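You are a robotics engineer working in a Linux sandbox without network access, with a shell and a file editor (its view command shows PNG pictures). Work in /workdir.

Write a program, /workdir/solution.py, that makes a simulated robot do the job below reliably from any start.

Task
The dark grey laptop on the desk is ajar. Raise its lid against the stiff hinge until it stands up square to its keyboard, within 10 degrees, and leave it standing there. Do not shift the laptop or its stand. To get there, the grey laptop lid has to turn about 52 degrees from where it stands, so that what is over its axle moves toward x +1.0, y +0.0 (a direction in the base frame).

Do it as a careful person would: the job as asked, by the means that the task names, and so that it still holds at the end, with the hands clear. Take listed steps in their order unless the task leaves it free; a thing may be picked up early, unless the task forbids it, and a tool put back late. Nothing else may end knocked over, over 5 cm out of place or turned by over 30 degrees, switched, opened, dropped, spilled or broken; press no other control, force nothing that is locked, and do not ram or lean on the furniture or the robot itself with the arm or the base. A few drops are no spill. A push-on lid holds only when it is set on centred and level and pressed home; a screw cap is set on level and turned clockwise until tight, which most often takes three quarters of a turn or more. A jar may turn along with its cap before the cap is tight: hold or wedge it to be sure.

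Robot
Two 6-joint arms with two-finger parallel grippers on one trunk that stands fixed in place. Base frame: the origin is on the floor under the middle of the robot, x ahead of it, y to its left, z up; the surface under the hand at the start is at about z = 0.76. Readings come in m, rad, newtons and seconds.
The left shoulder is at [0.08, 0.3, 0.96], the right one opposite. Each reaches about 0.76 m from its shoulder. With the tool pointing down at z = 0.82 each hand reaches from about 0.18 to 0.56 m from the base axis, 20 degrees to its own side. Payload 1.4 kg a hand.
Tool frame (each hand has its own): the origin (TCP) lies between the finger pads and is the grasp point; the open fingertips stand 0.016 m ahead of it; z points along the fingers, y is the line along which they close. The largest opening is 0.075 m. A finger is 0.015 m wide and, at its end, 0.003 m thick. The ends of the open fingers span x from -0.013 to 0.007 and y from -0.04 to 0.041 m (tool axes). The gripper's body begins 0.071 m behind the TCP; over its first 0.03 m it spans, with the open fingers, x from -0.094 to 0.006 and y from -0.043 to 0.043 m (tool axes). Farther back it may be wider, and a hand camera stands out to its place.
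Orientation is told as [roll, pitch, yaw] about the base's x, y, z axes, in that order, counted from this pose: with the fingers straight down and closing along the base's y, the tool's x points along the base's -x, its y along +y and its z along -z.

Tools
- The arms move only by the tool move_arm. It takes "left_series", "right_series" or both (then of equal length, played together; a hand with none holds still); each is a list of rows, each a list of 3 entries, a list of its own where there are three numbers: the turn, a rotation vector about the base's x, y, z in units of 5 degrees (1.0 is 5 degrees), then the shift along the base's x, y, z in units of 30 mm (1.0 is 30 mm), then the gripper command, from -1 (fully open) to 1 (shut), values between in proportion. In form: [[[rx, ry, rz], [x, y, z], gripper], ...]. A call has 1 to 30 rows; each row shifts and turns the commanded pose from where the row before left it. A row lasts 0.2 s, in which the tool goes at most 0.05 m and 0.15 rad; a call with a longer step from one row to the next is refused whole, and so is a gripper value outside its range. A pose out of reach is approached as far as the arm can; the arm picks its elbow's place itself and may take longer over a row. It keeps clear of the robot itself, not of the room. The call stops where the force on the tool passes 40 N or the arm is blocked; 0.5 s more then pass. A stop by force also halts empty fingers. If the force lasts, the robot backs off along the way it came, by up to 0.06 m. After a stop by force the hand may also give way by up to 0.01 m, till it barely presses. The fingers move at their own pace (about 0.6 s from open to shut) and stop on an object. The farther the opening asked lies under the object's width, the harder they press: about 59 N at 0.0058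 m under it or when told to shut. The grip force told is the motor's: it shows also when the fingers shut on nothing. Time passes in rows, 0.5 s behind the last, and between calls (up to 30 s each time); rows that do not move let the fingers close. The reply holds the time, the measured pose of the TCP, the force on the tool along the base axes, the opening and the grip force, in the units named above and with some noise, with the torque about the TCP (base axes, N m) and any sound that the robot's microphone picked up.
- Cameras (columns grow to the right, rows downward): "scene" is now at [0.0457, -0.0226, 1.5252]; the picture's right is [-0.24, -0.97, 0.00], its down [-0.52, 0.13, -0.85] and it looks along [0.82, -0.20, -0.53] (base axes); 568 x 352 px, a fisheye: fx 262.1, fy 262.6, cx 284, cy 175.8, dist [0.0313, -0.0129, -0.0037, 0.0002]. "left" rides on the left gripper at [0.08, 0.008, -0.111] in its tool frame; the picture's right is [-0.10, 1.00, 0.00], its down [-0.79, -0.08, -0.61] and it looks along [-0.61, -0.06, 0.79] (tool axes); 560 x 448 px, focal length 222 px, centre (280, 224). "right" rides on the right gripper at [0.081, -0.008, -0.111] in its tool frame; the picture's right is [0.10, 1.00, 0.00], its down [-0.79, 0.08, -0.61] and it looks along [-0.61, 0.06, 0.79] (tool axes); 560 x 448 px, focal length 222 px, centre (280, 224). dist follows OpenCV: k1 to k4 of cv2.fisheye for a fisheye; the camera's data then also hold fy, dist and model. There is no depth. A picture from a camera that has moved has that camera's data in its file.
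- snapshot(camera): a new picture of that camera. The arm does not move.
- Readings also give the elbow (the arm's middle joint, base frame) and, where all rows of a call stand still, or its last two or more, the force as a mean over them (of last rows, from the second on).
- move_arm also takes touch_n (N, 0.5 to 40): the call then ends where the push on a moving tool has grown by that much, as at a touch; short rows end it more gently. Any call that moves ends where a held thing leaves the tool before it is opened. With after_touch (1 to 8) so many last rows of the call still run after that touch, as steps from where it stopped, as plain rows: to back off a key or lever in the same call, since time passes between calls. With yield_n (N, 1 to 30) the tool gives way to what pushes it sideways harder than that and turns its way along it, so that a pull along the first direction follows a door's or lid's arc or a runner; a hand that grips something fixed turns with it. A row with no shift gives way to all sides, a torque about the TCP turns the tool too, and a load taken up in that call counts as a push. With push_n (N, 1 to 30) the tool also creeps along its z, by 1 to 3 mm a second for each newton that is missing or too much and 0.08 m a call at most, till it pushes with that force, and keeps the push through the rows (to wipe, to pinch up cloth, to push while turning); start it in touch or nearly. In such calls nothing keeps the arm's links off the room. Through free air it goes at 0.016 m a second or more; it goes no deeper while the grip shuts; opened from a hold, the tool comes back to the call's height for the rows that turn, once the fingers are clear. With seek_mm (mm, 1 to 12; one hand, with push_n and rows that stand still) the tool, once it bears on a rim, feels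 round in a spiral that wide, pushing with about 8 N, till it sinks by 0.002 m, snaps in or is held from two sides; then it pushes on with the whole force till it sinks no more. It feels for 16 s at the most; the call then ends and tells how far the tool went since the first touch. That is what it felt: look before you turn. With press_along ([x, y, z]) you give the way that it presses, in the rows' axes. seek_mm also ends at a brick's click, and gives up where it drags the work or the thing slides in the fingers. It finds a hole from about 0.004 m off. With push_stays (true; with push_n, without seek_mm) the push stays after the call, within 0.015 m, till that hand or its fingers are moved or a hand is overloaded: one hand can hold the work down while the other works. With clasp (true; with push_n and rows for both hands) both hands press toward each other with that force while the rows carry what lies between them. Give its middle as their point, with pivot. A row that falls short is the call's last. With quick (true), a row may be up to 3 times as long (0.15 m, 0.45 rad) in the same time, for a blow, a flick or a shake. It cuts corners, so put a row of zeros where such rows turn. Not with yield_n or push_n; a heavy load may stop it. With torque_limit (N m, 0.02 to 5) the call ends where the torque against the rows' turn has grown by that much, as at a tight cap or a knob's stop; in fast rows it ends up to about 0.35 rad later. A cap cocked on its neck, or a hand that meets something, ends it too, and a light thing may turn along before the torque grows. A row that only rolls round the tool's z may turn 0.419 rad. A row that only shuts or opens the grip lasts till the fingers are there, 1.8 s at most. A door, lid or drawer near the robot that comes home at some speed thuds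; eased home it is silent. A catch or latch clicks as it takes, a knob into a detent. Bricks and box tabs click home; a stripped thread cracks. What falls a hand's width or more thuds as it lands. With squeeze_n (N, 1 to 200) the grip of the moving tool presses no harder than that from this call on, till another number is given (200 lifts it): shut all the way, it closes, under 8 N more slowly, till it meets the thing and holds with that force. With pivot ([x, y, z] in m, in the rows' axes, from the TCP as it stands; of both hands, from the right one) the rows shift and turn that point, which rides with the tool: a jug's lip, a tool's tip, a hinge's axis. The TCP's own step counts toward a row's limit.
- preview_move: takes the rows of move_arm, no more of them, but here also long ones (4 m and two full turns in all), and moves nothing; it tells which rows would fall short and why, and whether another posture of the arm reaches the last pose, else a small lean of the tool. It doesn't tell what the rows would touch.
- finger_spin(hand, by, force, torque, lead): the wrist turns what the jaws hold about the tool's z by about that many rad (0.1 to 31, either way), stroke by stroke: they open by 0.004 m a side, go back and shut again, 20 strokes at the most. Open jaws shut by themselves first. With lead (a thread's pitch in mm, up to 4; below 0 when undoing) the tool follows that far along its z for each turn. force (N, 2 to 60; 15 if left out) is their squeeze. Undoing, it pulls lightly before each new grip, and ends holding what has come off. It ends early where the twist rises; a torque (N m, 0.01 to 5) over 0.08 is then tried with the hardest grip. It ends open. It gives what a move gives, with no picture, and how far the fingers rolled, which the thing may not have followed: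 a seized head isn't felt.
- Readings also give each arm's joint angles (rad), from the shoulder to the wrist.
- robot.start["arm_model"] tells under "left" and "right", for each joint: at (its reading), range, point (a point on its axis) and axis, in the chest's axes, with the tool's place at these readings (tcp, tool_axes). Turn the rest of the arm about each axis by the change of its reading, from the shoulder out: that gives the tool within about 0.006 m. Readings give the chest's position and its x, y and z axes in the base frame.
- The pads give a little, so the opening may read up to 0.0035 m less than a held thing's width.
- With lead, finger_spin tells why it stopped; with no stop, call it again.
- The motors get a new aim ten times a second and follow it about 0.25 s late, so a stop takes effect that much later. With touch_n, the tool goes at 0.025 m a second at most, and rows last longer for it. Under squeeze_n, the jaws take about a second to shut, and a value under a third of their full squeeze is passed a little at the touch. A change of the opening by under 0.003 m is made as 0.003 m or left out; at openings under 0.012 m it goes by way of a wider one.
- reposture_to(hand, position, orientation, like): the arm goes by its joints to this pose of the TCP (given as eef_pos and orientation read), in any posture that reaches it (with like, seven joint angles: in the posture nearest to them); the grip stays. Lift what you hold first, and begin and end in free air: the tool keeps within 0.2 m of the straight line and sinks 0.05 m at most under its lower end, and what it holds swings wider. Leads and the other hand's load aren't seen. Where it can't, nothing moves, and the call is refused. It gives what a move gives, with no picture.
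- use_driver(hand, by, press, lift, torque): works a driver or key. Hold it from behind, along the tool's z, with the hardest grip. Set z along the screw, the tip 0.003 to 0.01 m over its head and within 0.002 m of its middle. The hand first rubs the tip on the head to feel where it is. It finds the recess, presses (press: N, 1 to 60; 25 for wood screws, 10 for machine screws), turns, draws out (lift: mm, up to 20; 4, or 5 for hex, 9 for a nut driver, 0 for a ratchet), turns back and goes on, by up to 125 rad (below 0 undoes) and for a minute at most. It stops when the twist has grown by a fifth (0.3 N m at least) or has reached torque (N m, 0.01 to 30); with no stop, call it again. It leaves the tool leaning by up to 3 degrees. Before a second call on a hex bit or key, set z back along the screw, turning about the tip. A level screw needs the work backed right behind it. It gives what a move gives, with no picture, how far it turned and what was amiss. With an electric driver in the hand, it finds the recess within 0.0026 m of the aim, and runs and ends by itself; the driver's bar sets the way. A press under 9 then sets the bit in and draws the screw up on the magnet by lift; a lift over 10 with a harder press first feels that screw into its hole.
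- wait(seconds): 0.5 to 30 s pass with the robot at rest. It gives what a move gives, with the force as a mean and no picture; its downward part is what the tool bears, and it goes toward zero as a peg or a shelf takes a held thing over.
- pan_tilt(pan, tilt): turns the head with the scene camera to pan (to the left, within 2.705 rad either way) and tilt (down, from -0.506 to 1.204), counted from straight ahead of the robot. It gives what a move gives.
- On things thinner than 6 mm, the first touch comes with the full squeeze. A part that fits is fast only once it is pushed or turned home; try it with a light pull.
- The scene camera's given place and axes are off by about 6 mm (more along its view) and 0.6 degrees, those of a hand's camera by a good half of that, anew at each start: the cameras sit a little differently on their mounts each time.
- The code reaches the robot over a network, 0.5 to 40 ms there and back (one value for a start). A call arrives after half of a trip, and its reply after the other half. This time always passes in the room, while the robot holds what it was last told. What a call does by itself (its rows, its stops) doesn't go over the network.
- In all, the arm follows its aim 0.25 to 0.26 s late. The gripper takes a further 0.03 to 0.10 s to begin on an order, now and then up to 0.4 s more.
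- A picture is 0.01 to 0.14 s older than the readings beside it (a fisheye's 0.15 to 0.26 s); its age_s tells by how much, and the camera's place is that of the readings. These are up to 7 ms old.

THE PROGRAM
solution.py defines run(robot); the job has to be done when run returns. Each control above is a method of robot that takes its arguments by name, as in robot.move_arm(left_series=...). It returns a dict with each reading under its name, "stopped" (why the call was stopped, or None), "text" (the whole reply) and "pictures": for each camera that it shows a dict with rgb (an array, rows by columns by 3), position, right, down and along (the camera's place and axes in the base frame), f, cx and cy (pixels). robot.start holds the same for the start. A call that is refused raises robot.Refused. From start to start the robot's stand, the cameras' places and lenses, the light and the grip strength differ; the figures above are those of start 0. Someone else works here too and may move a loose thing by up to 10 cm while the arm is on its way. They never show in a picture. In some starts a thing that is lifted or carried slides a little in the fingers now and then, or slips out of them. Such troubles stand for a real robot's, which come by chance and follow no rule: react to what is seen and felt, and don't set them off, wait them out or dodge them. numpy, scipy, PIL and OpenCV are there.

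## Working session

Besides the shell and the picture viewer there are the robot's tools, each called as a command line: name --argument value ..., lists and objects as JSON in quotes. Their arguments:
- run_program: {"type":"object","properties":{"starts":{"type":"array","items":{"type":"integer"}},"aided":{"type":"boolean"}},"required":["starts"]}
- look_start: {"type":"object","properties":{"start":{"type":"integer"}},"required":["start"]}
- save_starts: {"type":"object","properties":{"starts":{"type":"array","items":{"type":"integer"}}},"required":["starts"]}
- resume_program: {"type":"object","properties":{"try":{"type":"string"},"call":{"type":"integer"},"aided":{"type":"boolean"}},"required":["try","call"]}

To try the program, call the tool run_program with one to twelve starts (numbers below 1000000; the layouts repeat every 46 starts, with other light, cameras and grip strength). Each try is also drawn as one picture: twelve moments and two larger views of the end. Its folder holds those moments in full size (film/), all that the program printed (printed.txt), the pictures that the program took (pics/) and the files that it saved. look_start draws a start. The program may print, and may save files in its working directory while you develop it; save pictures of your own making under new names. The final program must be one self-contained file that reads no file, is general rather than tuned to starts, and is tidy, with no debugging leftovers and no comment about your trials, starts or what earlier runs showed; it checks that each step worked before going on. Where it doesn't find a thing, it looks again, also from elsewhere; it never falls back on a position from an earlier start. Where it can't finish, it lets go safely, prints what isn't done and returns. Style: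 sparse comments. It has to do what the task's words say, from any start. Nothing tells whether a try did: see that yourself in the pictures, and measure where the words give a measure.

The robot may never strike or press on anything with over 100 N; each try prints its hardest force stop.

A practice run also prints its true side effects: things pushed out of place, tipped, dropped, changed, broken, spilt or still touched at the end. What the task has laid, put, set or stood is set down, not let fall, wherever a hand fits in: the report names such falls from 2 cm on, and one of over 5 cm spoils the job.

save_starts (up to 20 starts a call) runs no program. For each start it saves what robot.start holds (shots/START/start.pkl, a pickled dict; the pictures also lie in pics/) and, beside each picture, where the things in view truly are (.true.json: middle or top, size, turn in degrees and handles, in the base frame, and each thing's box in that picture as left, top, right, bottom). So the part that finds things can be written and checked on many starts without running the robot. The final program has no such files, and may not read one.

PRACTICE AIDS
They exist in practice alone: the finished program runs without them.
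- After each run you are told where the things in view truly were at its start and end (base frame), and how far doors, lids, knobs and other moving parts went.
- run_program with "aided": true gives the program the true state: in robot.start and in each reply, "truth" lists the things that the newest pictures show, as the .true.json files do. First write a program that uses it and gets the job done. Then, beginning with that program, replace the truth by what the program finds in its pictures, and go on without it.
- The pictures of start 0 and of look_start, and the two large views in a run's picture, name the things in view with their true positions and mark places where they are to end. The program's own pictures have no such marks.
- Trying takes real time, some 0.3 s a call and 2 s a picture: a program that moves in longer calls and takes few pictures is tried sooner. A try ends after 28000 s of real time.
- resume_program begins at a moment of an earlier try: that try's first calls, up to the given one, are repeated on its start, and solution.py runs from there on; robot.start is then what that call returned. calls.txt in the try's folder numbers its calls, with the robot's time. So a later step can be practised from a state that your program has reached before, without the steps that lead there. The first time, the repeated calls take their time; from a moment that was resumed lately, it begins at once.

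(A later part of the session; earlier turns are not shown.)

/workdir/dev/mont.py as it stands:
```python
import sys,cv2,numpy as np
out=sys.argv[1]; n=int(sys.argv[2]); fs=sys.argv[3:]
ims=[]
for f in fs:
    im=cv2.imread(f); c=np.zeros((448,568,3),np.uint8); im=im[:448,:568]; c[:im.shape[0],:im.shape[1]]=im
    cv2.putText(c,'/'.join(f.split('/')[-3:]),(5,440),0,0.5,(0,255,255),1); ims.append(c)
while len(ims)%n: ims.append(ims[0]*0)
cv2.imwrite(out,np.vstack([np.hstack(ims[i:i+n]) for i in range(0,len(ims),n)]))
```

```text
  goal 48 r 0.1806 angle 48.6 effort 10.1 hold [-0.0145  0.0047 -0.03  ]
[30] r 37.1 [0.6406, -0.015, 1.029] [1.0, 2.4, -14.4]  (59.4, [0.815, -0.009, 0.87], 0.03) ([0.742, -0.007, 0.827], 23)
  goal 56 r 0.1863 angle 60.0 effort 9.2 hold [-0.0145  0.0047 -0.03  ]
[31] r 38.8 [0.6533, -0.0157, 1.0455] [-10.1, -1.6, -12.9]  (65.8, [0.815, -0.009, 0.87], 0.03) ([0.742, -0.007, 0.827], 23)
  goal 64 r 0.1881 angle 66.7 effort 9.4 hold [-0.0145  0.0047 -0.03  ]
[32] r 40.6 [0.67, -0.0164, 1.0604] [-17.2, -3.8, -7.2]  (72.8, [0.815, -0.009, 0.87], 0.03) ([0.742, -0.007, 0.827], 23)
  goal 72 r 0.1874 angle 73.3 effort 10.0 hold [-0.0145  0.0047 -0.03  ]
[33] r 42.3 [0.6815, -0.0495, 1.1736] [3.4, 1.8, -2.0]  (77.7, [0.825, -0.012, 0.87], 0.04) ([0.753, -0.01, 0.827], 23)
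  goal 80 r 0.2899 angle 93.4 effort 1.7 hold [-0.0145  0.0047 -0.03  ]
[36] r 44.4 [0.6934, -0.0441, 1.1735] [0.0, -0.2, -3.3]  (77.6, [0.825, -0.012, 0.87], 0.04) ([0.753, -0.01, 0.827], 23)
[37] r 45.7 [0.6702, -0.045, 1.1506] [11.1, 4.9, 0.8]  (77.6, [0.825, -0.012, 0.87], 0.04) ([0.753, -0.01, 0.827], 23)
[38] r 49.8 [0.4784, -0.2855, 1.0326] [-0.6, 1.7, 4.9]  (77.6, [0.825, -0.012, 0.87], 0.04) ([0.753, -0.01, 0.827], 23)
[39] l 52.1 [0.6443, 0.0945, 0.7961] [3.6, -1.6, -1.3]  (77.5, [0.825, -0.012, 0.87], 0.04) ([0.753, -0.01, 0.827], 23)
[40] l 53.3 [0.6602, 0.0893, 0.8456] [1.5, 0.3, -3.7]  (77.5, [0.825, -0.012, 0.87], 0.04) ([0.753, -0.01, 0.827], 23)
[41] l 55.2 [0.5739, 0.1686, 0.9144] [5.5, -2.0, -2.9]  (77.5, [0.825, -0.012, 0.87], 0.04) ([0.753, -0.01, 0.827], 23)
[42] l 57.4 [0.4898, 0.2509, 1.0075] [3.0, -0.9, -1.4]  (77.5, [0.825, -0.012, 0.87], 0.04) ([0.753, -0.01, 0.827], 23)

start 6: the program ran to its end; ended at 51 s after 34 calls; force stops 0; side effects: none; picture: runs/012_start6/film.png
truly, at the start (base frame, m): grey laptop lid middle [0.718, 0.044, 0.898], turned to 38.0 degrees (shut 0.0, open 100.0); mouse pad middle [0.578, -0.278, 0.762], turned -98.0 degrees; computer mouse middle [0.615, -0.317, 0.781], turned -100.0 degrees; fineliner pen middle [0.671, 0.398, 0.841], turned -145.0 degrees; fineliner pen middle [0.685, 0.386, 0.85], turned -109.0 degrees; fineliner pen middle [0.703, 0.387, 0.841], turned -73.0 degrees; fineliner pen middle [0.686, 0.443, 0.85], turned 107.0 degrees; pen cup middle [0.695, 0.414, 0.807], turned -90.0 degrees; fineliner pen middle [0.725, 0.414, 0.847], turned -1.0 degrees; notepad middle [0.782, 0.29, 0.763], turned -96.0 degrees; grey laptop middle [0.738, 0.043, 0.827], turned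 -92.0 degrees; laptop stand middle [0.728, 0.044, 0.809], turned -92.0 degrees; laptop charging plug middle [0.831, 0.188, 0.882], turned -92.0 degrees
truly, at the end (base frame, m): grey laptop lid middle [0.717, 0.044, 0.896], turned to 37.2 degrees (shut 0.0, open 100.0); mouse pad middle [0.578, -0.278, 0.762], turned -98.0 degrees; computer mouse middle [0.615, -0.317, 0.781], turned -100.0 degrees; fineliner pen middle [0.671, 0.398, 0.841], turned -145.0 degrees; fineliner pen middle [0.685, 0.386, 0.85], turned -109.0 degrees; fineliner pen middle [0.666, 0.414, 0.844], turned 179.0 degrees; fineliner pen middle [0.671, 0.432, 0.847], turned 143.0 degrees; fineliner pen middle [0.703, 0.387, 0.841], turned -73.0 degrees; fineliner pen middle [0.686, 0.443, 0.85], turned 107.0 degrees; fineliner pen middle [0.719, 0.396, 0.85], turned -37.0 degrees; grey laptop power key middle [0.791, -0.111, 0.859], slid to -0.0 (shut 0.0, open 0.002); fineliner pen middle [0.725, 0.414, 0.847], turned -1.0 degrees; fineliner pen middle [0.719, 0.431, 0.844], turned 35.0 degrees; pen cup middle [0.695, 0.414, 0.807], turned -90.0 degrees; network plug middle [0.82, -0.087, 0.883], turned -92.0 degrees; grey laptop middle [0.738, 0.044, 0.827], turned -92.0 degrees
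truly, parts that move: grey laptop lid turns from 0 (shut) to 100 (open) degrees: 38 at the start, 37.2 to 38 on the way, 37.2 at the end; grey laptop power key slides from 0 (shut) to 2 (open) mm: -0 at the start, -0 to -0 on the way, -0 at the end
7.9, [0.81, 0.041, 0.87], 0.03) ([0.738, 0.044, 0.827], 23)
[15] l 24.1 [0.6212, 0.057, 0.9484] [-3.3, 0.5, 2.6]  (37.8, [0.81, 0.041, 0.87], 0.03) ([0.738, 0.044, 0.827], 23)
hover [ 0.0013  0.001  -0.0188]
[16] l 25.7 [0.6195, 0.057, 0.9983] [-0.3, 0.1, -2.4]  (37.8, [0.81, 0.041, 0.87], 0.03) ([0.738, 0.044, 0.827], 23)
touch [ 0.0026 -0.0005  0.0325]
[18] l 26.7 [0.6199, 0.0579, 1.0551] [0.2, -0.9, -2.8]  (37.7, [0.81, 0.041, 0.87], 0.03) ([0.738, 0.044, 0.827], 23)
  push 4.0 r 0.2010 angle 54.4 effort -0.4
N0 -0.38496586476522887
[19] l 28.6 [0.6325, 0.056, 1.0272] [2.3, 0.4, 1.6]  (37.7, [0.81, 0.041, 0.87], 0.03) ([0.738, 0.044, 0.827], 23)
  goal 48 r 0.1803 angle 47.8 effort 0.1 hold [-0.0047 -0.0035 -0.0071]
[20] l 30.4 [0.6441, 0.0556, 1.0417] [-0.6, 0.4, -0.3]  (37.6, [0.81, 0.041, 0.87], 0.03) ([0.738, 0.044, 0.827], 23)
  goal 56 r 0.1759 angle 53.4 effort -0.3 hold [-0.0047 -0.0035 -0.0071]
[21] l 32.2 [0.6567, 0.0535, 1.067] [-7.7, 2.3, 0.8]  (37.6, [0.81, 0.041, 0.87], 0.03) ([0.738, 0.044, 0.827], 23)
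  goal 64 r 0.1793 angle 62.6 effort -0.2 hold [-0.0047 -0.0035 -0.0071]
[22] l 34.0 [0.675, 0.0543, 1.0816] [-4.9, 0.9, 0.7]  (37.5, [0.81, 0.041, 0.87], 0.03) ([0.738, 0.044, 0.827], 23)
  goal 72 r 0.1758 angle 70.4 effort -0.2 hold [-0.0047 -0.0035 -0.0071]
[23] l 35.7 [0.694, 0.0532, 1.0992] [-6.7, 1.4, -0.5]  (37.5, [0.81, 0.041, 0.87], 0.03) ([0.738, 0.044, 0.827], 23)
  goal 80 r 0.1783 angle 79.0 effort 0.1 hold [-0.0047 -0.0035 -0.0071]
[24] l 37.5 [0.7149, 0.052, 1.1105] [-9.2, 2.3, 0.8]  (37.4, [0.81, 0.041, 0.87], 0.03) ([0.738, 0.044, 0.827], 23)
  goal 88 r 0.1782 angle 87.1 effort -0.2 hold [-0.0047 -0.0035 -0.0071]
[27] l 38.3 [0.7135, 0.0511, 1.1128] [6.7, -1.4, 1.0]  (37.4, [0.81, 0.041, 0.87], 0.03) ([0.738, 0.044, 0.827], 23)
[28] l 39.7 [0.6886, 0.0529, 1.0952] [3.8, -0.4, 0.3]  (37.4, [0.81, 0.041, 0.87], 0.03) ([0.738, 0.044, 0.827], 23)
[29] l 43.7 [0.4815, 0.2872, 1.0182] [4.0, 0.5, 0.8]  (37.3, [0.81, 0.041, 0.87], 0.03) ([0.738, 0.044, 0.827], 23)
[30] r 46.1 [0.6502, -0.0513, 0.8285] [-0.8, -1.3, 0.4]  (37.2, [0.81, 0.041, 0.87], 0.03) ([0.738, 0.044, 0.827], 23)
[31] r 47.0 [0.6541, -0.0505, 0.8455] [-0.2, 0.0, -4.1]  (37.2, [0.81, 0.041, 0.87], 0.03) ([0.738, 0.044, 0.827], 23)
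[32] r 49.0 [0.5631, -0.1213, 0.9153] [4.2, 3.1, -2.1]  (37.2, [0.81, 0.041, 0.87], 0.03) ([0.738, 0.044, 0.827], 23)
[33] r 51.4 [0.4902, -0.2489, 1.0089] [2.3, 0.3, -0.2]  (37.2, [0.81, 0.041, 0.87], 0.03) ([0.738, 0.044, 0.827], 23)

start 7: the program ran to its end; ended at 57 s after 42 calls; force stops 0; side effects: none; picture: runs/012_start7/film.png
truly, at the start (base frame, m): grey laptop lid middle [0.718, -0.056, 0.898], turned to 38.0 degrees (shut 0.0, open 100.0); mouse pad middle [0.578, -0.378, 0.762], turned -98.0 degrees; fineliner pen middle [0.666, 0.314, 0.844], turned 179.0 degrees; fineliner pen middle [0.671, 0.298, 0.841], turned -145.0 degrees; fineliner pen middle [0.671, 0.332, 0.847], turned 143.0 degrees; fineliner pen middle [0.685, 0.286, 0.85], turned -109.0 degrees; fineliner pen middle [0.703, 0.287, 0.841], turned -73.0 degrees; pen cup middle [0.695, 0.314, 0.807], turned -90.0 degrees; fineliner pen middle [0.704, 0.341, 0.841], turned 71.0 degrees; fineliner pen middle [0.719, 0.331, 0.844], turned 35.0 degrees; fineliner pen middle [0.725, 0.314, 0.847], turned -1.0 degrees; headset middle [0.731, 0.53, 0.781], turned -80.0 degrees; notepad middle [0.782, 0.19, 0.763], turned -96.0 degrees; grey laptop middle [0.738, -0.057, 0.827], turned -92.0 degrees; laptop stand middle [0.728, -0.056, 0.809], turned -92.0 degrees; round speaker middle [0.805, 0.385, 0.78], turned -90.0 degrees
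truly, at the end (base frame, m): grey laptop lid middle [0.776, -0.058, 0.96], turned to 90.7 degrees (shut 0.0, open 100.0); fineliner pen middle [0.666, 0.314, 0.844], turned 179.0 degrees; fineliner pen middle [0.671, 0.298, 0.841], turned -145.0 degrees; fineliner pen middle [0.685, 0.286, 0.85], turned -109.0 degrees; fineliner pen middle [0.671, 0.332, 0.847], turned 143.0 degrees; fineliner pen middle [0.725, 0.314, 0.847], turned -1.0 degrees; fineliner pen middle [0.719, 0.331, 0.844], turned 35.0 degrees; pen cup middle [0.695, 0.314, 0.807], turned -90.0 degrees; mouse pad middle [0.578, -0.378, 0.762], turned -98.0 degrees; computer mouse middle [0.615, -0.417, 0.781], turned -100.0 degrees; grey laptop power key middle [0.791, -0.211, 0.859], slid to -0.0 (shut 0.0, open 0.002); network plug middle [0.82, -0.187, 0.883], turned -92.0 degrees; notepad middle [0.782, 0.19, 0.763], turned -96.0 degrees; grey laptop middle [0.738, -0.056, 0.827], turned -92.0 degrees; round speaker middle [0.805, 0.385, 0.78], turned -90.0 degrees; laptop stand middle [0.728, -0.056, 0.809], turned -92.0 degrees
truly, parts that move: grey laptop lid turns from 0 (shut) to 100 (open) degrees: 38 at the start, 37.8 to 90.8 on the way, 90.7 at the end; keyboard number pad three key slides from 0 (shut) to 2 (open) mm: -0 at the start, -0 to -0 on the way, -0 at the end; grey laptop power key slides from 0 (shut) to 2 (open) mm: -0 at the start, -0 to -0 on the way, -0 at the end
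0.0604, 0.9697] [-0.7, -1.0, -8.2]  (38.0, [0.81, -0.059, 0.87], 0.04) ([0.738, -0.057, 0.827], 23)
  push 8.8 r 0.1803 angle 37.5 effort 9.4
[25] r 31.3 [0.6202, -0.0603, 0.9718] [2.2, 0.7, -9.7]  (38.5, [0.81, -0.059, 0.87], 0.04) ([0.738, -0.057, 0.827], 23)
  push 9.6 r 0.1803 angle 38.5 effort 10.0
[26] r 32.0 [0.6202, -0.0614, 0.9767] [0.4, 0.9, -9.8]  (40.1, [0.81, -0.059, 0.87], 0.04) ([0.738, -0.057, 0.827], 23)
  push 10.4 r 0.1809 angle 40.1 effort 10.0
N0 10.016669557939762
[27] r 33.8 [0.6298, -0.0647, 1.0018] [-6.2, -1.6, -13.1]  (49.3, [0.81, -0.059, 0.87], 0.04) ([0.738, -0.056, 0.827], 23)
  goal 48 r 0.1804 angle 49.0 effort 8.4 hold [-0.0021  0.0008 -0.0008]
[28] r 35.5 [0.6427, -0.0663, 1.0247] [-7.9, -1.9, -12.8]  (58.7, [0.81, -0.059, 0.87], 0.04) ([0.738, -0.056, 0.827], 23)
  goal 56 r 0.1796 angle 57.8 effort 8.0 hold [-0.0021  0.0008 -0.0008]
[29] r 37.3 [0.6557, -0.0657, 1.046] [-12.5, -2.8, -8.1]  (67.2, [0.81, -0.059, 0.87], 0.04) ([0.738, -0.056, 0.827], 23)
  goal 64 r 0.1841 angle 66.0 effort 8.1 hold [-0.0021  0.0008 -0.0008]
[30] r 39.0 [0.6711, -0.0663, 1.0599] [-17.8, -4.5, -6.7]  (74.1, [0.81, -0.059, 0.87], 0.04) ([0.738, -0.056, 0.827], 23)
  goal 72 r 0.1834 angle 72.6 effort 8.9 hold [-0.0021  0.0008 -0.0008]
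[31] r 40.8 [0.6909, -0.0676, 1.0736] [-13.2, -1.1, -6.2]  (82.2, [0.81, -0.059, 0.87], 0.04) ([0.738, -0.056, 0.827], 23)
  goal 80 r 0.1822 angle 80.3 effort 8.7 hold [-0.0021  0.0008 -0.0008]
[32] r 42.5 [0.713, -0.0686, 1.0847] [-13.8, -1.6, -5.5]  (90.7, [0.81, -0.059, 0.87], 0.04) ([0.738, -0.056, 0.827], 23)
  goal 88 r 0.1818 angle 88.5 effort 8.8 hold [-0.0021  0.0008 -0.0008]
[35] r 44.1 [0.7134, -0.0667, 1.0786] [-2.3, -0.6, 0.0]  (90.8, [0.81, -0.059, 0.87], 0.04) ([0.738, -0.056, 0.827], 23)
[36] r 45.4 [0.6866, -0.0664, 1.0617] [8.2, 1.7, -1.1]  (90.8, [0.81, -0.059, 0.87], 0.04) ([0.738, -0.056, 0.827], 23)
[37] r 49.3 [0.4791, -0.2839, 1.0317] [4.8, -1.1, -5.1]  (90.8, [0.81, -0.059, 0.87], 0.04) ([0.738, -0.056, 0.827], 23)
[38] l 51.6 [0.6595, 0.0412, 0.8369] [-2.0, 0.8, 2.1]  (90.7, [0.81, -0.059, 0.87], 0.04) ([0.738, -0.056, 0.827], 23)
[39] l 52.6 [0.6575, 0.0433, 0.8395] [-0.5, -0.4, -3.7]  (90.7, [0.81, -0.059, 0.87], 0.04) ([0.738, -0.056, 0.827], 23)
[40] l 54.5 [0.5747, 0.1183, 0.9161] [4.1, -1.8, -1.6]  (90.7, [0.81, -0.059, 0.87], 0.04) ([0.738, -0.056, 0.827], 23)
[41] l 57.1 [0.4898, 0.2482, 1.0101] [4.0, -1.0, 0.1]  (90.7, [0.81, -0.059, 0.87], 0.04) ([0.738, -0.056, 0.827], 23)

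start 8: the program ran to its end; ended at 58 s after 43 calls; force stops 0; side effects: none; picture: runs/012_start8/film.png
truly, at the start (base frame, m): grey laptop lid middle [0.718, -0.006, 0.898], turned to 38.0 degrees (shut 0.0, open 100.0); mouse pad middle [0.578, -0.328, 0.762], turned -98.0 degrees; computer mouse middle [0.615, -0.367, 0.781], turned -100.0 degrees; fineliner pen middle [0.671, 0.348, 0.841], turned -145.0 degrees; fineliner pen middle [0.671, 0.382, 0.847], turned 143.0 degrees; fineliner pen middle [0.685, 0.336, 0.85], turned -109.0 degrees; fineliner pen middle [0.686, 0.393, 0.85], turned 107.0 degrees; fineliner pen middle [0.703, 0.337, 0.841], turned -73.0 degrees; pen cup middle [0.695, 0.364, 0.807], turned -90.0 degrees; fineliner pen middle [0.719, 0.381, 0.844], turned 35.0 degrees; fineliner pen middle [0.725, 0.364, 0.847], turned -1.0 degrees; notepad middle [0.782, 0.24, 0.763], turned -96.0 degrees; grey laptop power key middle [0.792, -0.161, 0.86], slid to -0.0 (shut 0.0, open 0.002); headset middle [0.731, 0.58, 0.781], turned -80.0 degrees; round speaker middle [0.805, 0.435, 0.78], turned -90.0 degrees
truly, at the end (base frame, m): grey laptop lid middle [0.779, -0.008, 0.961], turned to 92.6 degrees (shut 0.0, open 100.0); fineliner pen middle [0.671, 0.348, 0.841], turned -145.0 degrees; fineliner pen middle [0.685, 0.336, 0.85], turned -109.0 degrees; fineliner pen middle [0.666, 0.364, 0.844], turned 179.0 degrees; fineliner pen middle [0.671, 0.382, 0.847], turned 143.0 degrees; mouse pad middle [0.578, -0.328, 0.762], turned -98.0 degrees; fineliner pen middle [0.703, 0.337, 0.841], turned -73.0 degrees; computer mouse middle [0.615, -0.367, 0.781], turned -100.0 degrees; fineliner pen middle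 [0.725, 0.364, 0.847], turned -1.0 degrees; fineliner pen middle [0.719, 0.381, 0.844], turned 35.0 degrees; pen cup middle [0.695, 0.364, 0.807], turned -90.0 degrees; grey laptop power key middle [0.791, -0.161, 0.859], slid to -0.0 (shut 0.0, open 0.002); notepad middle [0.782, 0.24, 0.763], turned -96.0 degrees; network plug middle [0.82, -0.137, 0.883], turned -92.0 degrees; grey laptop middle [0.738, -0.007, 0.827], turned -92.0 degrees; laptop stand middle [0.728, -0.006, 0.809], turned -92.0 degrees
truly, parts that move: grey laptop lid turns from 0 (shut) to 100 (open) degrees: 38 at the start, 37.8 to 92.6 on the way, 92.6 at the end; grey laptop power key slides from 0 (shut) to 2 (open) mm: -0 at the start, -0 to -0 on the way, -0 at the end
] [2.5, 2.1, -12.0]  (38.3, [0.811, -0.009, 0.87], 0.04) ([0.738, -0.007, 0.827], 23)
  push 9.6 r 0.1810 angle 38.2 effort 9.4
[26] r 32.3 [0.6201, -0.0125, 0.9794] [4.6, 2.4, -16.1]  (39.2, [0.811, -0.009, 0.87], 0.04) ([0.738, -0.007, 0.827], 23)
  push 10.4 r 0.1811 angle 39.5 effort 9.9
[27] r 33.0 [0.6203, -0.0121, 0.9864] [7.7, 2.6, -15.1]  (41.7, [0.811, -0.009, 0.87], 0.04) ([0.738, -0.007, 0.827], 23)
  push 11.2 r 0.1826 angle 41.7 effort 10.1
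N0 10.072138736916768
[28] r 34.8 [0.6303, -0.0153, 1.0074] [0.8, 0.6, -12.6]  (49.7, [0.811, -0.009, 0.87], 0.04) ([0.738, -0.007, 0.827], 23)
  goal 48 r 0.1808 angle 48.6 effort 8.5 hold [-0.0032  0.0035 -0.0017]
[29] r 36.5 [0.642, -0.0166, 1.0278] [-10.4, -3.2, -10.1]  (58.5, [0.811, -0.009, 0.87], 0.04) ([0.738, -0.007, 0.827], 23)
  goal 56 r 0.1804 angle 56.8 effort 8.2 hold [-0.0032  0.0035 -0.0017]
[30] r 38.3 [0.6554, -0.0163, 1.0526] [-6.9, -1.2, -8.9]  (68.1, [0.811, -0.009, 0.87], 0.04) ([0.738, -0.007, 0.827], 23)
  goal 64 r 0.1861 angle 65.9 effort 8.4 hold [-0.0032  0.0035 -0.0017]
[31] r 40.0 [0.6714, -0.0175, 1.0689] [-11.3, -2.6, -7.3]  (76.1, [0.811, -0.009, 0.87], 0.04) ([0.738, -0.007, 0.827], 23)
  goal 72 r 0.1874 angle 73.4 effort 8.5 hold [-0.0032  0.0035 -0.0017]
[32] r 41.8 [0.6915, -0.0184, 1.0825] [-12.5, -2.2, -6.6]  (84.3, [0.811, -0.009, 0.87], 0.04) ([0.738, -0.007, 0.827], 23)
  goal 80 r 0.1869 angle 80.9 effort 8.5 hold [-0.0032  0.0035 -0.0017]
[33] r 43.6 [0.7138, -0.0198, 1.0919] [-21.9, -5.0, -5.6]  (92.5, [0.811, -0.009, 0.87], 0.04) ([0.738, -0.007, 0.827], 23)
  goal 88 r 0.1849 angle 88.7 effort 8.4 hold [-0.0032  0.0035 -0.0017]
[36] r 45.2 [0.7139, -0.0171, 1.0851] [10.9, 4.3, -1.1]  (92.6, [0.811, -0.009, 0.87], 0.04) ([0.738, -0.007, 0.827], 23)
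[37] r 46.5 [0.6873, -0.0153, 1.0657] [6.9, 2.6, -1.5]  (92.6, [0.811, -0.009, 0.87], 0.04) ([0.738, -0.007, 0.827], 23)
[38] r 50.8 [0.4789, -0.285, 1.0318] [3.6, 0.1, -1.9]  (92.6, [0.811, -0.009, 0.87], 0.04) ([0.738, -0.007, 0.827], 23)
[39] l 53.2 [0.6568, 0.0931, 0.8358] [-1.9, -0.1, 0.5]  (92.6, [0.811, -0.009, 0.87], 0.04) ([0.738, -0.007, 0.827], 23)
[40] l 54.2 [0.6563, 0.0919, 0.8398] [-1.0, 0.0, -3.8]  (92.6, [0.811, -0.009, 0.87], 0.04) ([0.738, -0.007, 0.827], 23)
[41] l 56.1 [0.5732, 0.1676, 0.9138] [4.4, -1.5, -3.0]  (92.6, [0.811, -0.009, 0.87], 0.04) ([0.738, -0.007, 0.827], 23)
[42] l 58.3 [0.4897, 0.2487, 1.0074] [5.8, -0.9, 0.3]  (92.6, [0.811, -0.009, 0.87], 0.04) ([0.738, -0.007, 0.827], 23)

start 9: the program ran to its end; ended at 59 s after 44 calls; force stops 0; side effects: none; picture: runs/012_start9/film.png
truly, at the start (base frame, m): grey laptop lid middle [0.718, 0.044, 0.898], turned to 38.0 degrees (shut 0.0, open 100.0); mouse pad middle [0.578, -0.278, 0.762], turned -98.0 degrees; computer mouse middle [0.615, -0.317, 0.781], turned -100.0 degrees; fineliner pen middle [0.666, 0.414, 0.844], turned 179.0 degrees; fineliner pen middle [0.685, 0.386, 0.85], turned -109.0 degrees; fineliner pen middle [0.671, 0.432, 0.847], turned 143.0 degrees; fineliner pen middle [0.686, 0.443, 0.85], turned 107.0 degrees; pen cup middle [0.695, 0.414, 0.807], turned -90.0 degrees; fineliner pen middle [0.719, 0.396, 0.85], turned -37.0 degrees; fineliner pen middle [0.704, 0.441, 0.841], turned 71.0 degrees; fineliner pen middle [0.725, 0.414, 0.847], turned -1.0 degrees; fineliner pen middle [0.719, 0.431, 0.844], turned 35.0 degrees; notepad middle [0.782, 0.29, 0.763], turned -96.0 degrees; grey laptop middle [0.738, 0.043, 0.827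], turned -92.0 degrees; laptop stand middle [0.728, 0.044, 0.809], turned -92.0 degrees; grey laptop power key middle [0.792, -0.111, 0.86], slid to -0.0 (shut 0.0, open 0.002)
truly, at the end (base frame, m): grey laptop lid middle [0.79, 0.043, 0.96], turned to 89.6 degrees (shut 0.0, open 100.0); mouse pad middle [0.578, -0.278, 0.762], turned -98.0 degrees; fineliner pen middle [0.685, 0.386, 0.85], turned -109.0 degrees; computer mouse middle [0.615, -0.317, 0.781], turned -100.0 degrees; fineliner pen middle [0.671, 0.398, 0.841], turned -145.0 degrees; fineliner pen middle [0.666, 0.414, 0.844], turned 179.0 degrees; fineliner pen middle [0.671, 0.432, 0.847], turned 143.0 degrees; fineliner pen middle [0.703, 0.387, 0.841], turned -73.0 degrees; fineliner pen middle [0.686, 0.443, 0.85], turned 107.0 degrees; fineliner pen middle [0.719, 0.396, 0.85], turned -37.0 degrees; fineliner pen middle [0.725, 0.414, 0.847], turned -1.0 degrees; fineliner pen middle [0.719, 0.431, 0.844], turned 35.0 degrees; pen cup middle [0.695, 0.414, 0.807], turned -90.0 degrees; grey laptop power key middle [0.807, -0.11, 0.859], slid to -0.0 (shut 0.0, open 0.002); notepad middle [0.782, 0.29, 0.763], turned -96.0 degrees; grey laptop middle [0.754, 0.044, 0.827], turned -92.0 degrees
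truly, parts that move: grey laptop lid turns from 0 (shut) to 100 (open) degrees: 38 at the start, 37.8 to 89.7 on the way, 89.6 at the end; grey laptop power key slides from 0 (shut) to 2 (open) mm: -0 at the start, -0 to -0 on the way, -0 at the end
.9 effort 9.5
[26] l 31.8 [0.621, 0.0572, 0.9785] [3.5, -1.4, -12.6]  (38.4, [0.81, 0.041, 0.87], 0.03) ([0.738, 0.044, 0.827], 23)
  push 10.4 r 0.1810 angle 38.5 effort 10.1
[27] l 32.5 [0.6206, 0.0571, 0.9819] [2.5, -1.0, -14.6]  (39.5, [0.81, 0.041, 0.87], 0.03) ([0.738, 0.044, 0.827], 23)
  push 11.2 r 0.1814 angle 39.4 effort 10.5
[28] l 33.2 [0.6211, 0.0582, 0.9872] [2.8, -1.7, -14.5]  (41.3, [0.81, 0.041, 0.87], 0.03) ([0.738, 0.044, 0.827], 23)
  push 12.0 r 0.1822 angle 41.2 effort 10.7
N0 10.690249660021877
[29] l 35.0 [0.6297, 0.0587, 1.0086] [2.5, -0.7, -16.3]  (49.6, [0.81, 0.041, 0.87], 0.03) ([0.738, 0.044, 0.827], 23)
  goal 48 r 0.1820 angle 48.3 effort 8.9 hold [-0.0173  0.0017 -0.0251]
[30] l 36.7 [0.6424, 0.0593, 1.0304] [-7.9, 1.2, -11.6]  (59.0, [0.81, 0.041, 0.87], 0.03) ([0.738, 0.044, 0.827], 23)
  goal 56 r 0.1814 angle 57.0 effort 8.6 hold [-0.0173  0.0017 -0.0251]
[31] l 38.5 [0.6555, 0.0585, 1.0529] [-9.8, 2.9, -7.7]  (68.4, [0.81, 0.041, 0.87], 0.03) ([0.738, 0.044, 0.827], 23)
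  goal 64 r 0.1849 angle 65.4 effort 8.8 hold [-0.0173  0.0017 -0.0251]
[32] l 40.2 [0.6735, 0.0584, 1.0685] [-4.9, -0.5, -9.3]  (76.8, [0.811, 0.041, 0.87], 0.03) ([0.738, 0.044, 0.827], 23)
  goal 72 r 0.1842 angle 73.2 effort 9.3 hold [-0.0173  0.0017 -0.0251]
[33] l 42.2 [0.6928, 0.0586, 1.0832] [-2.3, -2.0, -8.1]  (84.0, [0.815, 0.041, 0.87], 0.04) ([0.742, 0.044, 0.827], 23)
  goal 80 r 0.1856 angle 81.1 effort 9.1 hold [-0.0173  0.0017 -0.0251]
[34] l 43.9 [0.7146, 0.0611, 1.0983] [-15.0, 3.0, -6.9]  (89.7, [0.827, 0.042, 0.87], 0.04) ([0.754, 0.044, 0.827], 23)
  goal 88 r 0.1902 angle 89.5 effort 8.6 hold [-0.0173  0.0017 -0.0251]
[37] l 45.7 [0.716, 0.0598, 1.0903] [0.0, -0.1, -2.8]  (89.7, [0.827, 0.042, 0.87], 0.04) ([0.754, 0.044, 0.827], 23)
[38] l 47.0 [0.6898, 0.063, 1.0694] [6.5, -1.6, -0.9]  (89.7, [0.827, 0.042, 0.87], 0.04) ([0.754, 0.044, 0.827], 23)
[39] l 50.9 [0.4782, 0.286, 1.032] [3.0, 0.2, -1.5]  (89.7, [0.826, 0.042, 0.87], 0.04) ([0.754, 0.044, 0.827], 23)
[40] r 53.5 [0.6345, -0.0478, 0.8018] [3.7, 0.9, -0.6]  (89.6, [0.826, 0.042, 0.87], 0.04) ([0.754, 0.044, 0.827], 23)
[41] r 54.6 [0.6516, -0.0493, 0.8464] [-1.2, 0.5, -2.8]  (89.6, [0.826, 0.042, 0.87], 0.04) ([0.754, 0.044, 0.827], 23)
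[42] r 56.5 [0.5612, -0.1196, 0.916] [4.2, 0.8, -4.5]  (89.6, [0.826, 0.042, 0.87], 0.04) ([0.754, 0.044, 0.827], 23)
[43] r 58.9 [0.4871, -0.2493, 1.0051] [4.4, 2.4, -0.5]  (89.6, [0.826, 0.042, 0.87], 0.04) ([0.754, 0.044, 0.827], 23)

start 10: the program ran to its end; ended at 55 s after 44 calls; force stops 0; side effects: none; picture: runs/012_start10/film.png
truly, at the start (base frame, m): grey laptop lid middle [0.718, -0.056, 0.898], turned to 38.0 degrees (shut 0.0, open 100.0); mouse pad middle [0.578, -0.378, 0.762], turned -98.0 degrees; fineliner pen middle [0.666, 0.314, 0.844], turned 179.0 degrees; fineliner pen middle [0.671, 0.298, 0.841], turned -145.0 degrees; fineliner pen middle [0.671, 0.332, 0.847], turned 143.0 degrees; fineliner pen middle [0.685, 0.286, 0.85], turned -109.0 degrees; fineliner pen middle [0.703, 0.287, 0.841], turned -73.0 degrees; pen cup middle [0.695, 0.314, 0.807], turned -90.0 degrees; fineliner pen middle [0.704, 0.341, 0.841], turned 71.0 degrees; fineliner pen middle [0.719, 0.296, 0.85], turned -37.0 degrees; fineliner pen middle [0.719, 0.331, 0.844], turned 35.0 degrees; fineliner pen middle [0.725, 0.314, 0.847], turned -1.0 degrees; grey laptop power key middle [0.792, -0.211, 0.86], slid to -0.0 (shut 0.0, open 0.002); notepad middle [0.782, 0.19, 0.763], turned -96.0 degrees; grey laptop middle [0.738, -0.057, 0.827], turned -92.0 degrees; round speaker middle [0.805, 0.385, 0.78], turned -90.0 degrees
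truly, at the end (base frame, m): grey laptop lid middle [0.733, -0.057, 0.924], turned to 55.8 degrees (shut 0.0, open 100.0); fineliner pen middle [0.666, 0.314, 0.844], turned 179.0 degrees; fineliner pen middle [0.671, 0.298, 0.841], turned -145.0 degrees; fineliner pen middle [0.685, 0.286, 0.85], turned -109.0 degrees; fineliner pen middle [0.671, 0.332, 0.847], turned 143.0 degrees; fineliner pen middle [0.703, 0.287, 0.841], turned -73.0 degrees; mouse pad middle [0.578, -0.378, 0.762], turned -98.0 degrees; fineliner pen middle [0.725, 0.314, 0.847], turned -1.0 degrees; computer mouse middle [0.615, -0.417, 0.781], turned -100.0 degrees; fineliner pen middle [0.719, 0.331, 0.844], turned 35.0 degrees; pen cup middle [0.695, 0.314, 0.807], turned -90.0 degrees; grey laptop power key middle [0.793, -0.212, 0.859], slid to -0.0 (shut 0.0, open 0.002); network plug middle [0.822, -0.188, 0.883], turned -92.0 degrees; grey laptop middle [0.74, -0.057, 0.827], turned -92.0 degrees; notepad middle [0.782, 0.19, 0.763], turned -96.0 degrees; laptop stand middle [0.73, -0.057, 0.809], turned -92.0 degrees
truly, parts that move: grey laptop lid turns from 0 (shut) to 100 (open) degrees: 38 at the start, 37.8 to 56 on the way, 55.8 at the end; grey laptop power key slides from 0 (shut) to 2 (open) mm: -0 at the start, -0 to -0 on the way, -0 at the end
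01] [0.7, 0.9, -9.3]  (38.0, [0.81, -0.059, 0.87], 0.04) ([0.738, -0.057, 0.827], 23)
  push 9.6 r 0.1800 angle 38.1 effort 10.7
[26] r 32.6 [0.6205, -0.0624, 0.9605] [-2.0, -1.2, -6.7]  (38.0, [0.81, -0.059, 0.87], 0.04) ([0.738, -0.057, 0.827], 23)
  push 10.4 r 0.1805 angle 37.7 effort 11.5
[27] r 33.3 [0.6209, -0.0634, 0.9614] [3.1, 0.9, -12.4]  (38.1, [0.81, -0.059, 0.87], 0.04) ([0.738, -0.057, 0.827], 23)
  push 11.2 r 0.1801 angle 37.8 effort 12.4
[28] r 34.0 [0.6208, -0.0629, 0.962] [1.6, 0.5, -13.9]  (38.1, [0.81, -0.059, 0.87], 0.04) ([0.738, -0.057, 0.827], 23)
  push 12.0 r 0.1803 angle 37.9 effort 13.1
[29] r 34.7 [0.6209, -0.0637, 0.9628] [3.0, 1.3, -15.0]  (38.2, [0.81, -0.059, 0.87], 0.04) ([0.738, -0.057, 0.827], 23)
  push 12.8 r 0.1802 angle 38.2 effort 13.9
[30] r 35.4 [0.6209, -0.0635, 0.9626] [0.7, -0.3, -14.5]  (38.2, [0.81, -0.059, 0.87], 0.04) ([0.738, -0.057, 0.827], 23)
  push 13.6 r 0.1798 angle 37.6 effort 14.8
[31] r 36.1 [0.6211, -0.0639, 0.9632] [-0.5, -0.8, -15.8]  (38.3, [0.81, -0.059, 0.87], 0.04) ([0.738, -0.057, 0.827], 23)
  push 14.4 r 0.1801 angle 37.6 effort 15.6
[32] r 36.9 [0.6216, -0.0641, 0.9649] [-1.4, -1.3, -15.6]  (38.8, [0.81, -0.059, 0.87], 0.04) ([0.738, -0.057, 0.827], 23)
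  push 15.2 r 0.1794 angle 38.2 effort 16.4
[33] r 37.6 [0.622, -0.0645, 0.9697] [-5.9, -2.2, -13.1]  (40.6, [0.81, -0.059, 0.87], 0.04) ([0.738, -0.057, 0.827], 23)
  push 16.0 r 0.1804 angle 40.1 effort 17.0
N0 17.041111452055752
[34] r 39.3 [0.6091, -0.0744, 1.1379] [0.5, 1.0, -2.5]  (56.0, [0.813, -0.06, 0.87], 0.04) ([0.74, -0.057, 0.827], 23)
  goal 48 r 0.2927 angle 77.4 effort 9.6 hold [-0.0164 -0.0039 -0.0176]
[37] r 41.8 [0.6413, -0.0605, 1.1127] [-5.0, -3.1, -2.7]  (56.0, [0.813, -0.06, 0.87], 0.04) ([0.74, -0.057, 0.827], 23)
[38] r 43.8 [0.6445, -0.0571, 1.0546] [1.7, 1.1, 2.6]  (55.9, [0.813, -0.06, 0.87], 0.04) ([0.74, -0.057, 0.827], 23)
[39] r 47.2 [0.501, -0.2776, 1.006] [6.8, 0.7, -3.2]  (55.9, [0.813, -0.06, 0.87], 0.04) ([0.74, -0.057, 0.827], 23)
[40] l 49.6 [0.6457, 0.0364, 0.8151] [-1.1, -0.1, 2.9]  (55.8, [0.813, -0.06, 0.87], 0.04) ([0.74, -0.057, 0.827], 23)
[41] l 50.7 [0.6603, 0.0407, 0.8462] [-1.0, -0.6, -2.8]  (55.8, [0.813, -0.06, 0.87], 0.04) ([0.74, -0.057, 0.827], 23)
[42] l 52.7 [0.5735, 0.118, 0.9162] [5.4, -3.0, -3.6]  (55.8, [0.813, -0.06, 0.87], 0.04) ([0.74, -0.057, 0.827], 23)
[43] l 55.3 [0.4885, 0.2505, 1.0051] [3.5, -0.8, -1.5]  (55.8, [0.813, -0.06, 0.87], 0.04) ([0.74, -0.057, 0.827], 23)
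```

```bash
cd /workdir; for s in 0 2 3 4 5 6 7 8 9 10; do echo start $s; grep -E "^(hover|touch|press|N0)" runs/012_start$s/printed.txt; done; ls runs/012_start0/pics/*.png; python3 dev/mont.py /tmp/m.png 4 $(for s in 0 2 3 4 5 6 7 8 9 10; do ls runs/012_start$s/pics/*.png | grep -v scene | sed -n 5p; done)
```

```text
start 0
hover [ 0.0006 -0.      0.0134]
touch [-0.0083 -0.0051 -0.0222]
press [-0.02   -0.     -0.0302] 15.23084076020918 [-0.0111  0.1474  0.063   0.347   0.0111  0.0574]
hover [-0.0004 -0.0001 -0.017 ]
touch [-0.0002 -0.0012 -0.0064]
N0 12.129171548062555
start 2
hover [ 0.0002 -0.0014  0.0135]
touch [-0.0045  0.0023 -0.0112]
press [-0.0143 -0.0045 -0.0181] 15.46607873581169 [-0.003   0.1382  0.0731  0.3473  0.0619  0.0635]
hover [-0.001   0.0001 -0.0185]
touch [-0.001   0.0003 -0.0117]
N0 17.515042087058244
start 3
hover [-0.0003 -0.0032  0.0116]
touch [-0.0041 -0.0049 -0.0074]
press [-0.0179  0.0118 -0.0164] 14.706527784926841 [-0.0203  0.1377  0.0838  0.3343  0.0403  0.0557]
hover [-0.0012 -0.0006 -0.0182]
touch [-0.0008 -0.0027 -0.0006]
N0 17.50149656701562
start 4
hover [0.0004 0.0013 0.013 ]
touch [-0.0081  0.0049 -0.0204]
press [-0.016  -0.0054 -0.0239] 15.08982160922509 [-0.0125  0.1411  0.0868  0.3452  0.0302  0.0658]
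hover [-0.0003  0.0001 -0.0195]
touch [ 0.0005  0.0001 -0.0056]
N0 9.664280167683962
start 5
hover [-0.     -0.001   0.0134]
touch [-0.0096  0.0052 -0.0259]
press [-0.0145  0.0047 -0.03  ] 15.407990387137911 [-0.0008  0.1384  0.0753  0.3487  0.0307  0.066 ]
hover [-0.001   0.0004 -0.0185]
touch [-0.0005  0.0002 -0.0099]
N0 11.603987481701031
start 6
hover [-0.0002 -0.0009  0.014 ]
touch [-0.0023 -0.0026 -0.003 ]
press [-0.0047 -0.0035 -0.0071] 16.090062208933723 [-0.0011  0.1328  0.0836  0.3716  0.0008  0.0654]
hover [ 0.0013  0.001  -0.0188]
touch [ 0.0026 -0.0005  0.0325]
N0 -0.38496586476522887
start 7
hover [0.0015 0.0001 0.0142]
touch [0.0004 0.001  0.0042]
press [-0.0021  0.0008 -0.0008] 16.31377590795763 [-0.0001  0.1203  0.0891  0.3741  0.0176  0.0615]
hover [-0.0005  0.0001 -0.0189]
touch [-0.0001  0.0017 -0.0039]
N0 10.016669557939762
start 8
hover [-0.0004  0.0007  0.0131]
touch [-0.0011  0.0023  0.0039]
press [-0.0032  0.0035 -0.0017] 16.519716435606657 [-0.0024  0.1125  0.0867  0.3755  0.0169  0.0578]
hover [-0.0007 -0.0001 -0.0191]
touch [0.0011 0.0002 0.001 ]
N0 10.072138736916768
start 9
hover [-0.0008 -0.0009  0.0149]
touch [-0.009  -0.0049 -0.0192]
press [-0.0173  0.0017 -0.0251] 15.343678381950621 [-0.0092  0.1397  0.0766  0.352   0.0165  0.0634]
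hover [-0.0003  0.0006 -0.0185]
touch [0.0011 0.0003 0.0025]
N0 10.690249660021877
start 10
hover [0.0009 0.0028 0.0143]
touch [-0.0048  0.005  -0.0123]
press [-0.0164 -0.0039 -0.0176] 15.914477946731083 [-0.0129  0.1469  0.0652  0.3641  0.0331  0.0591]
hover [ 0.0003  0.     -0.0188]
touch [ 0.0001 -0.001  -0.0143]
N0 17.041111452055752
runs/012_start0/pics/000_left.png
runs/012_start0/pics/000_right.png
runs/012_start0/pics/000_scene.png
runs/012_start0/pics/003_scene.png
runs/012_start0/pics/009_right.png
runs/012_start0/pics/010_left.png
runs/012_start0/pics/020_left.png
runs/012_start0/pics/042_left.png
runs/012_start0/pics/043_scene.png
runs/012_start0/pics/053_scene.png
```

View /tmp/m.png

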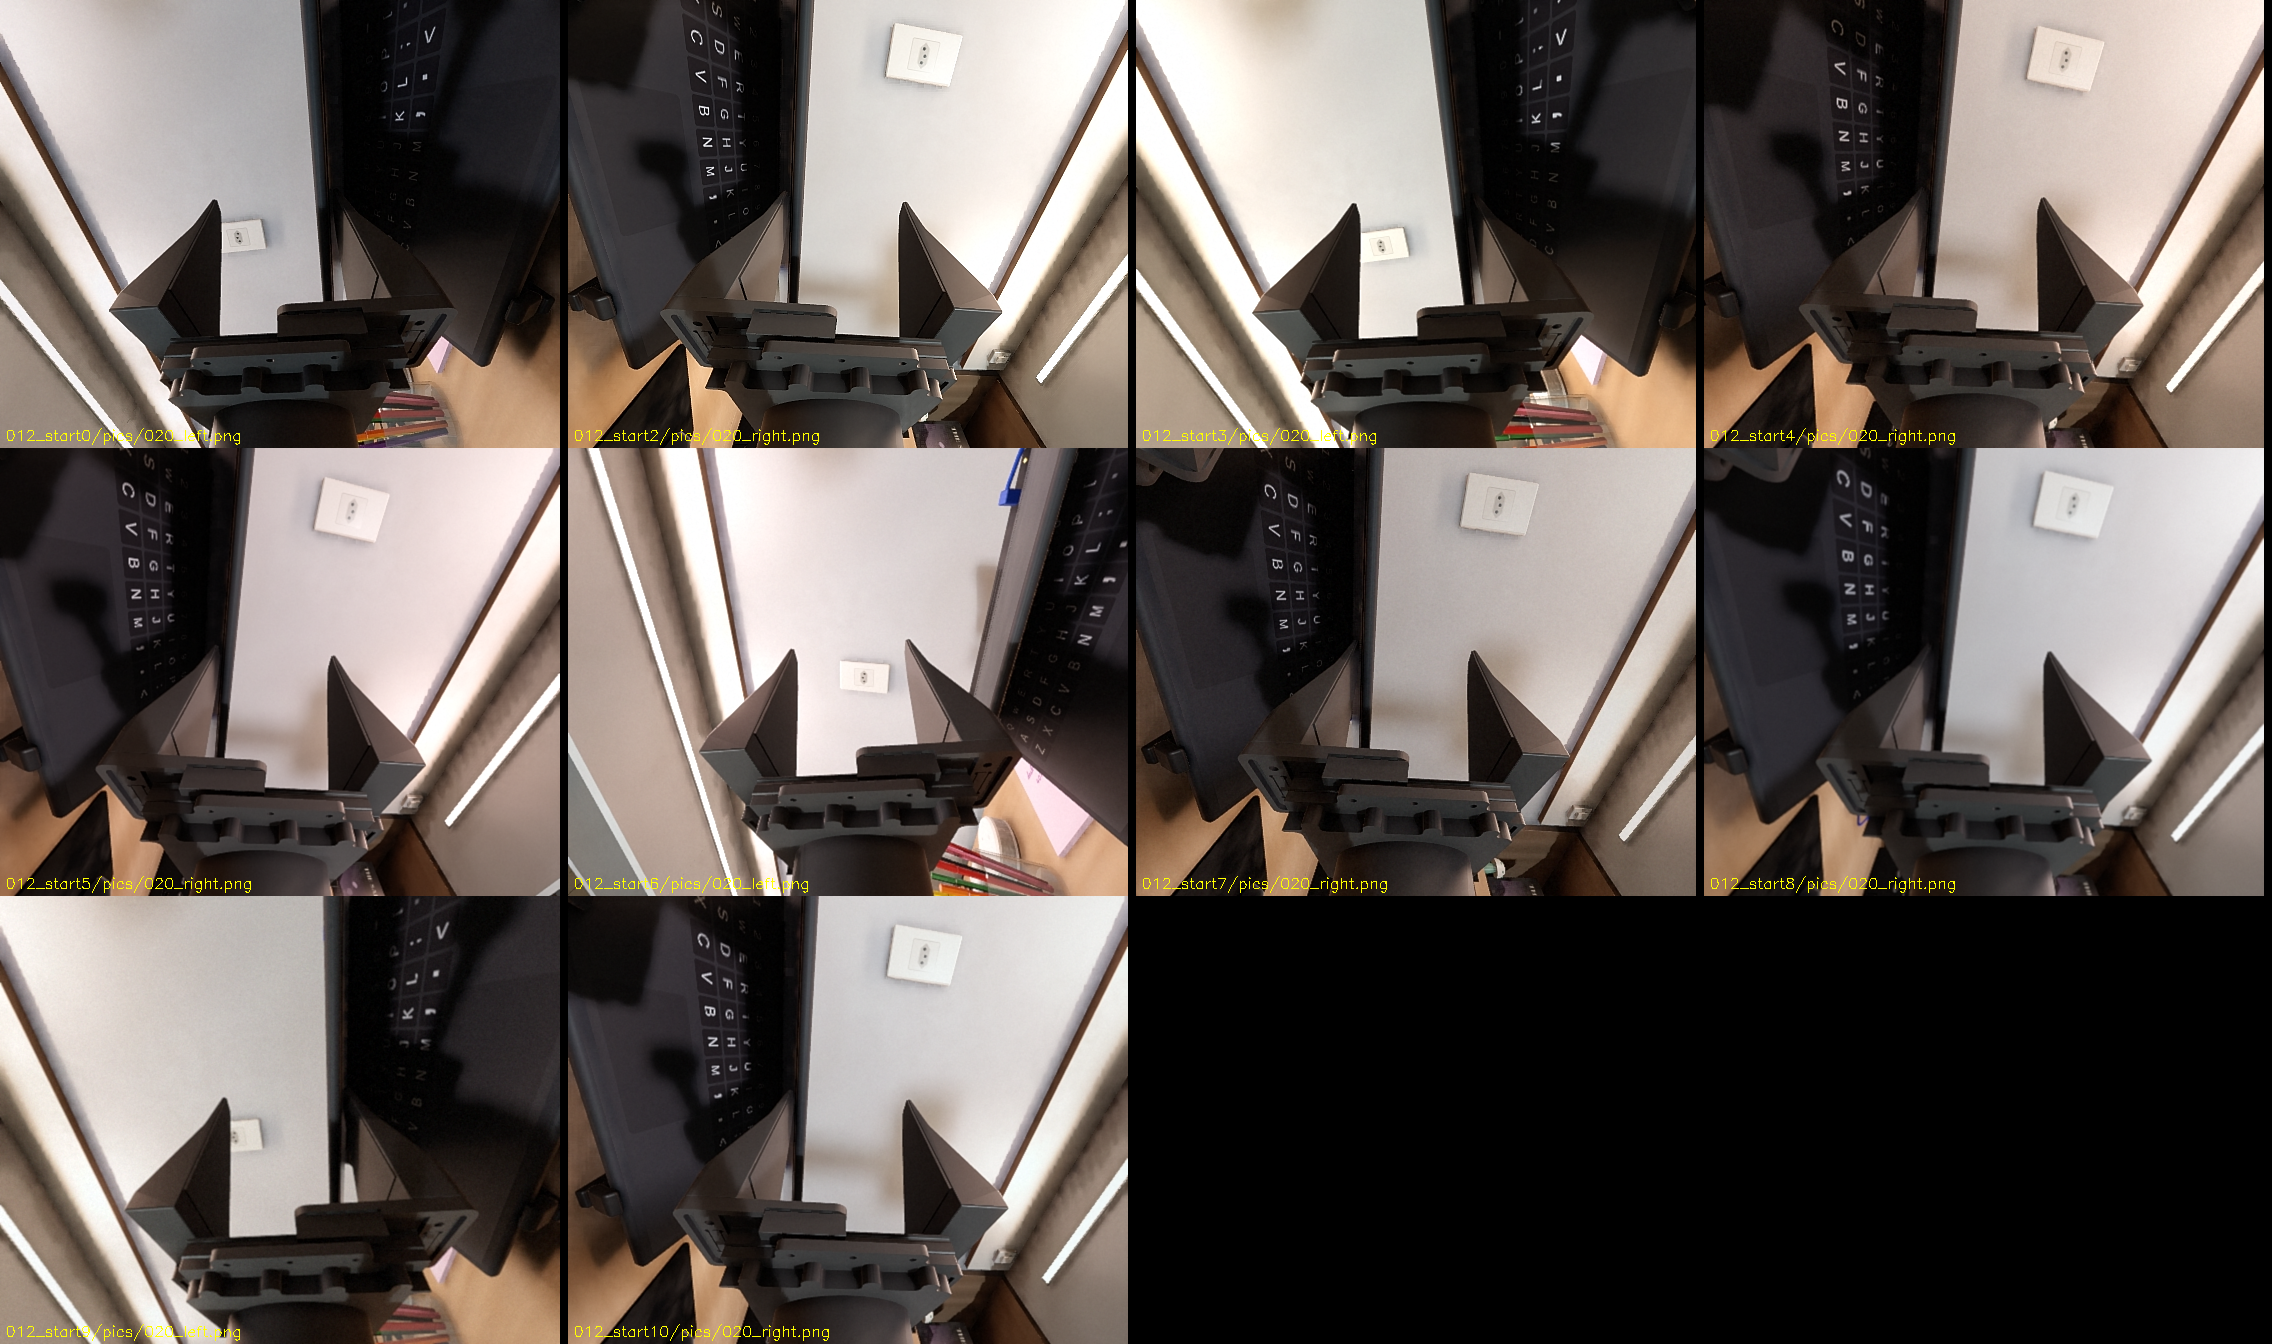

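```bash
cd /workdir; python3 dev/mont.py /tmp/m.png 4 $(for s in 0 2 3 4 6 10; do ls runs/012_start$s/pics/0{09,10}*.png; done)
```

```text
(no output)
```

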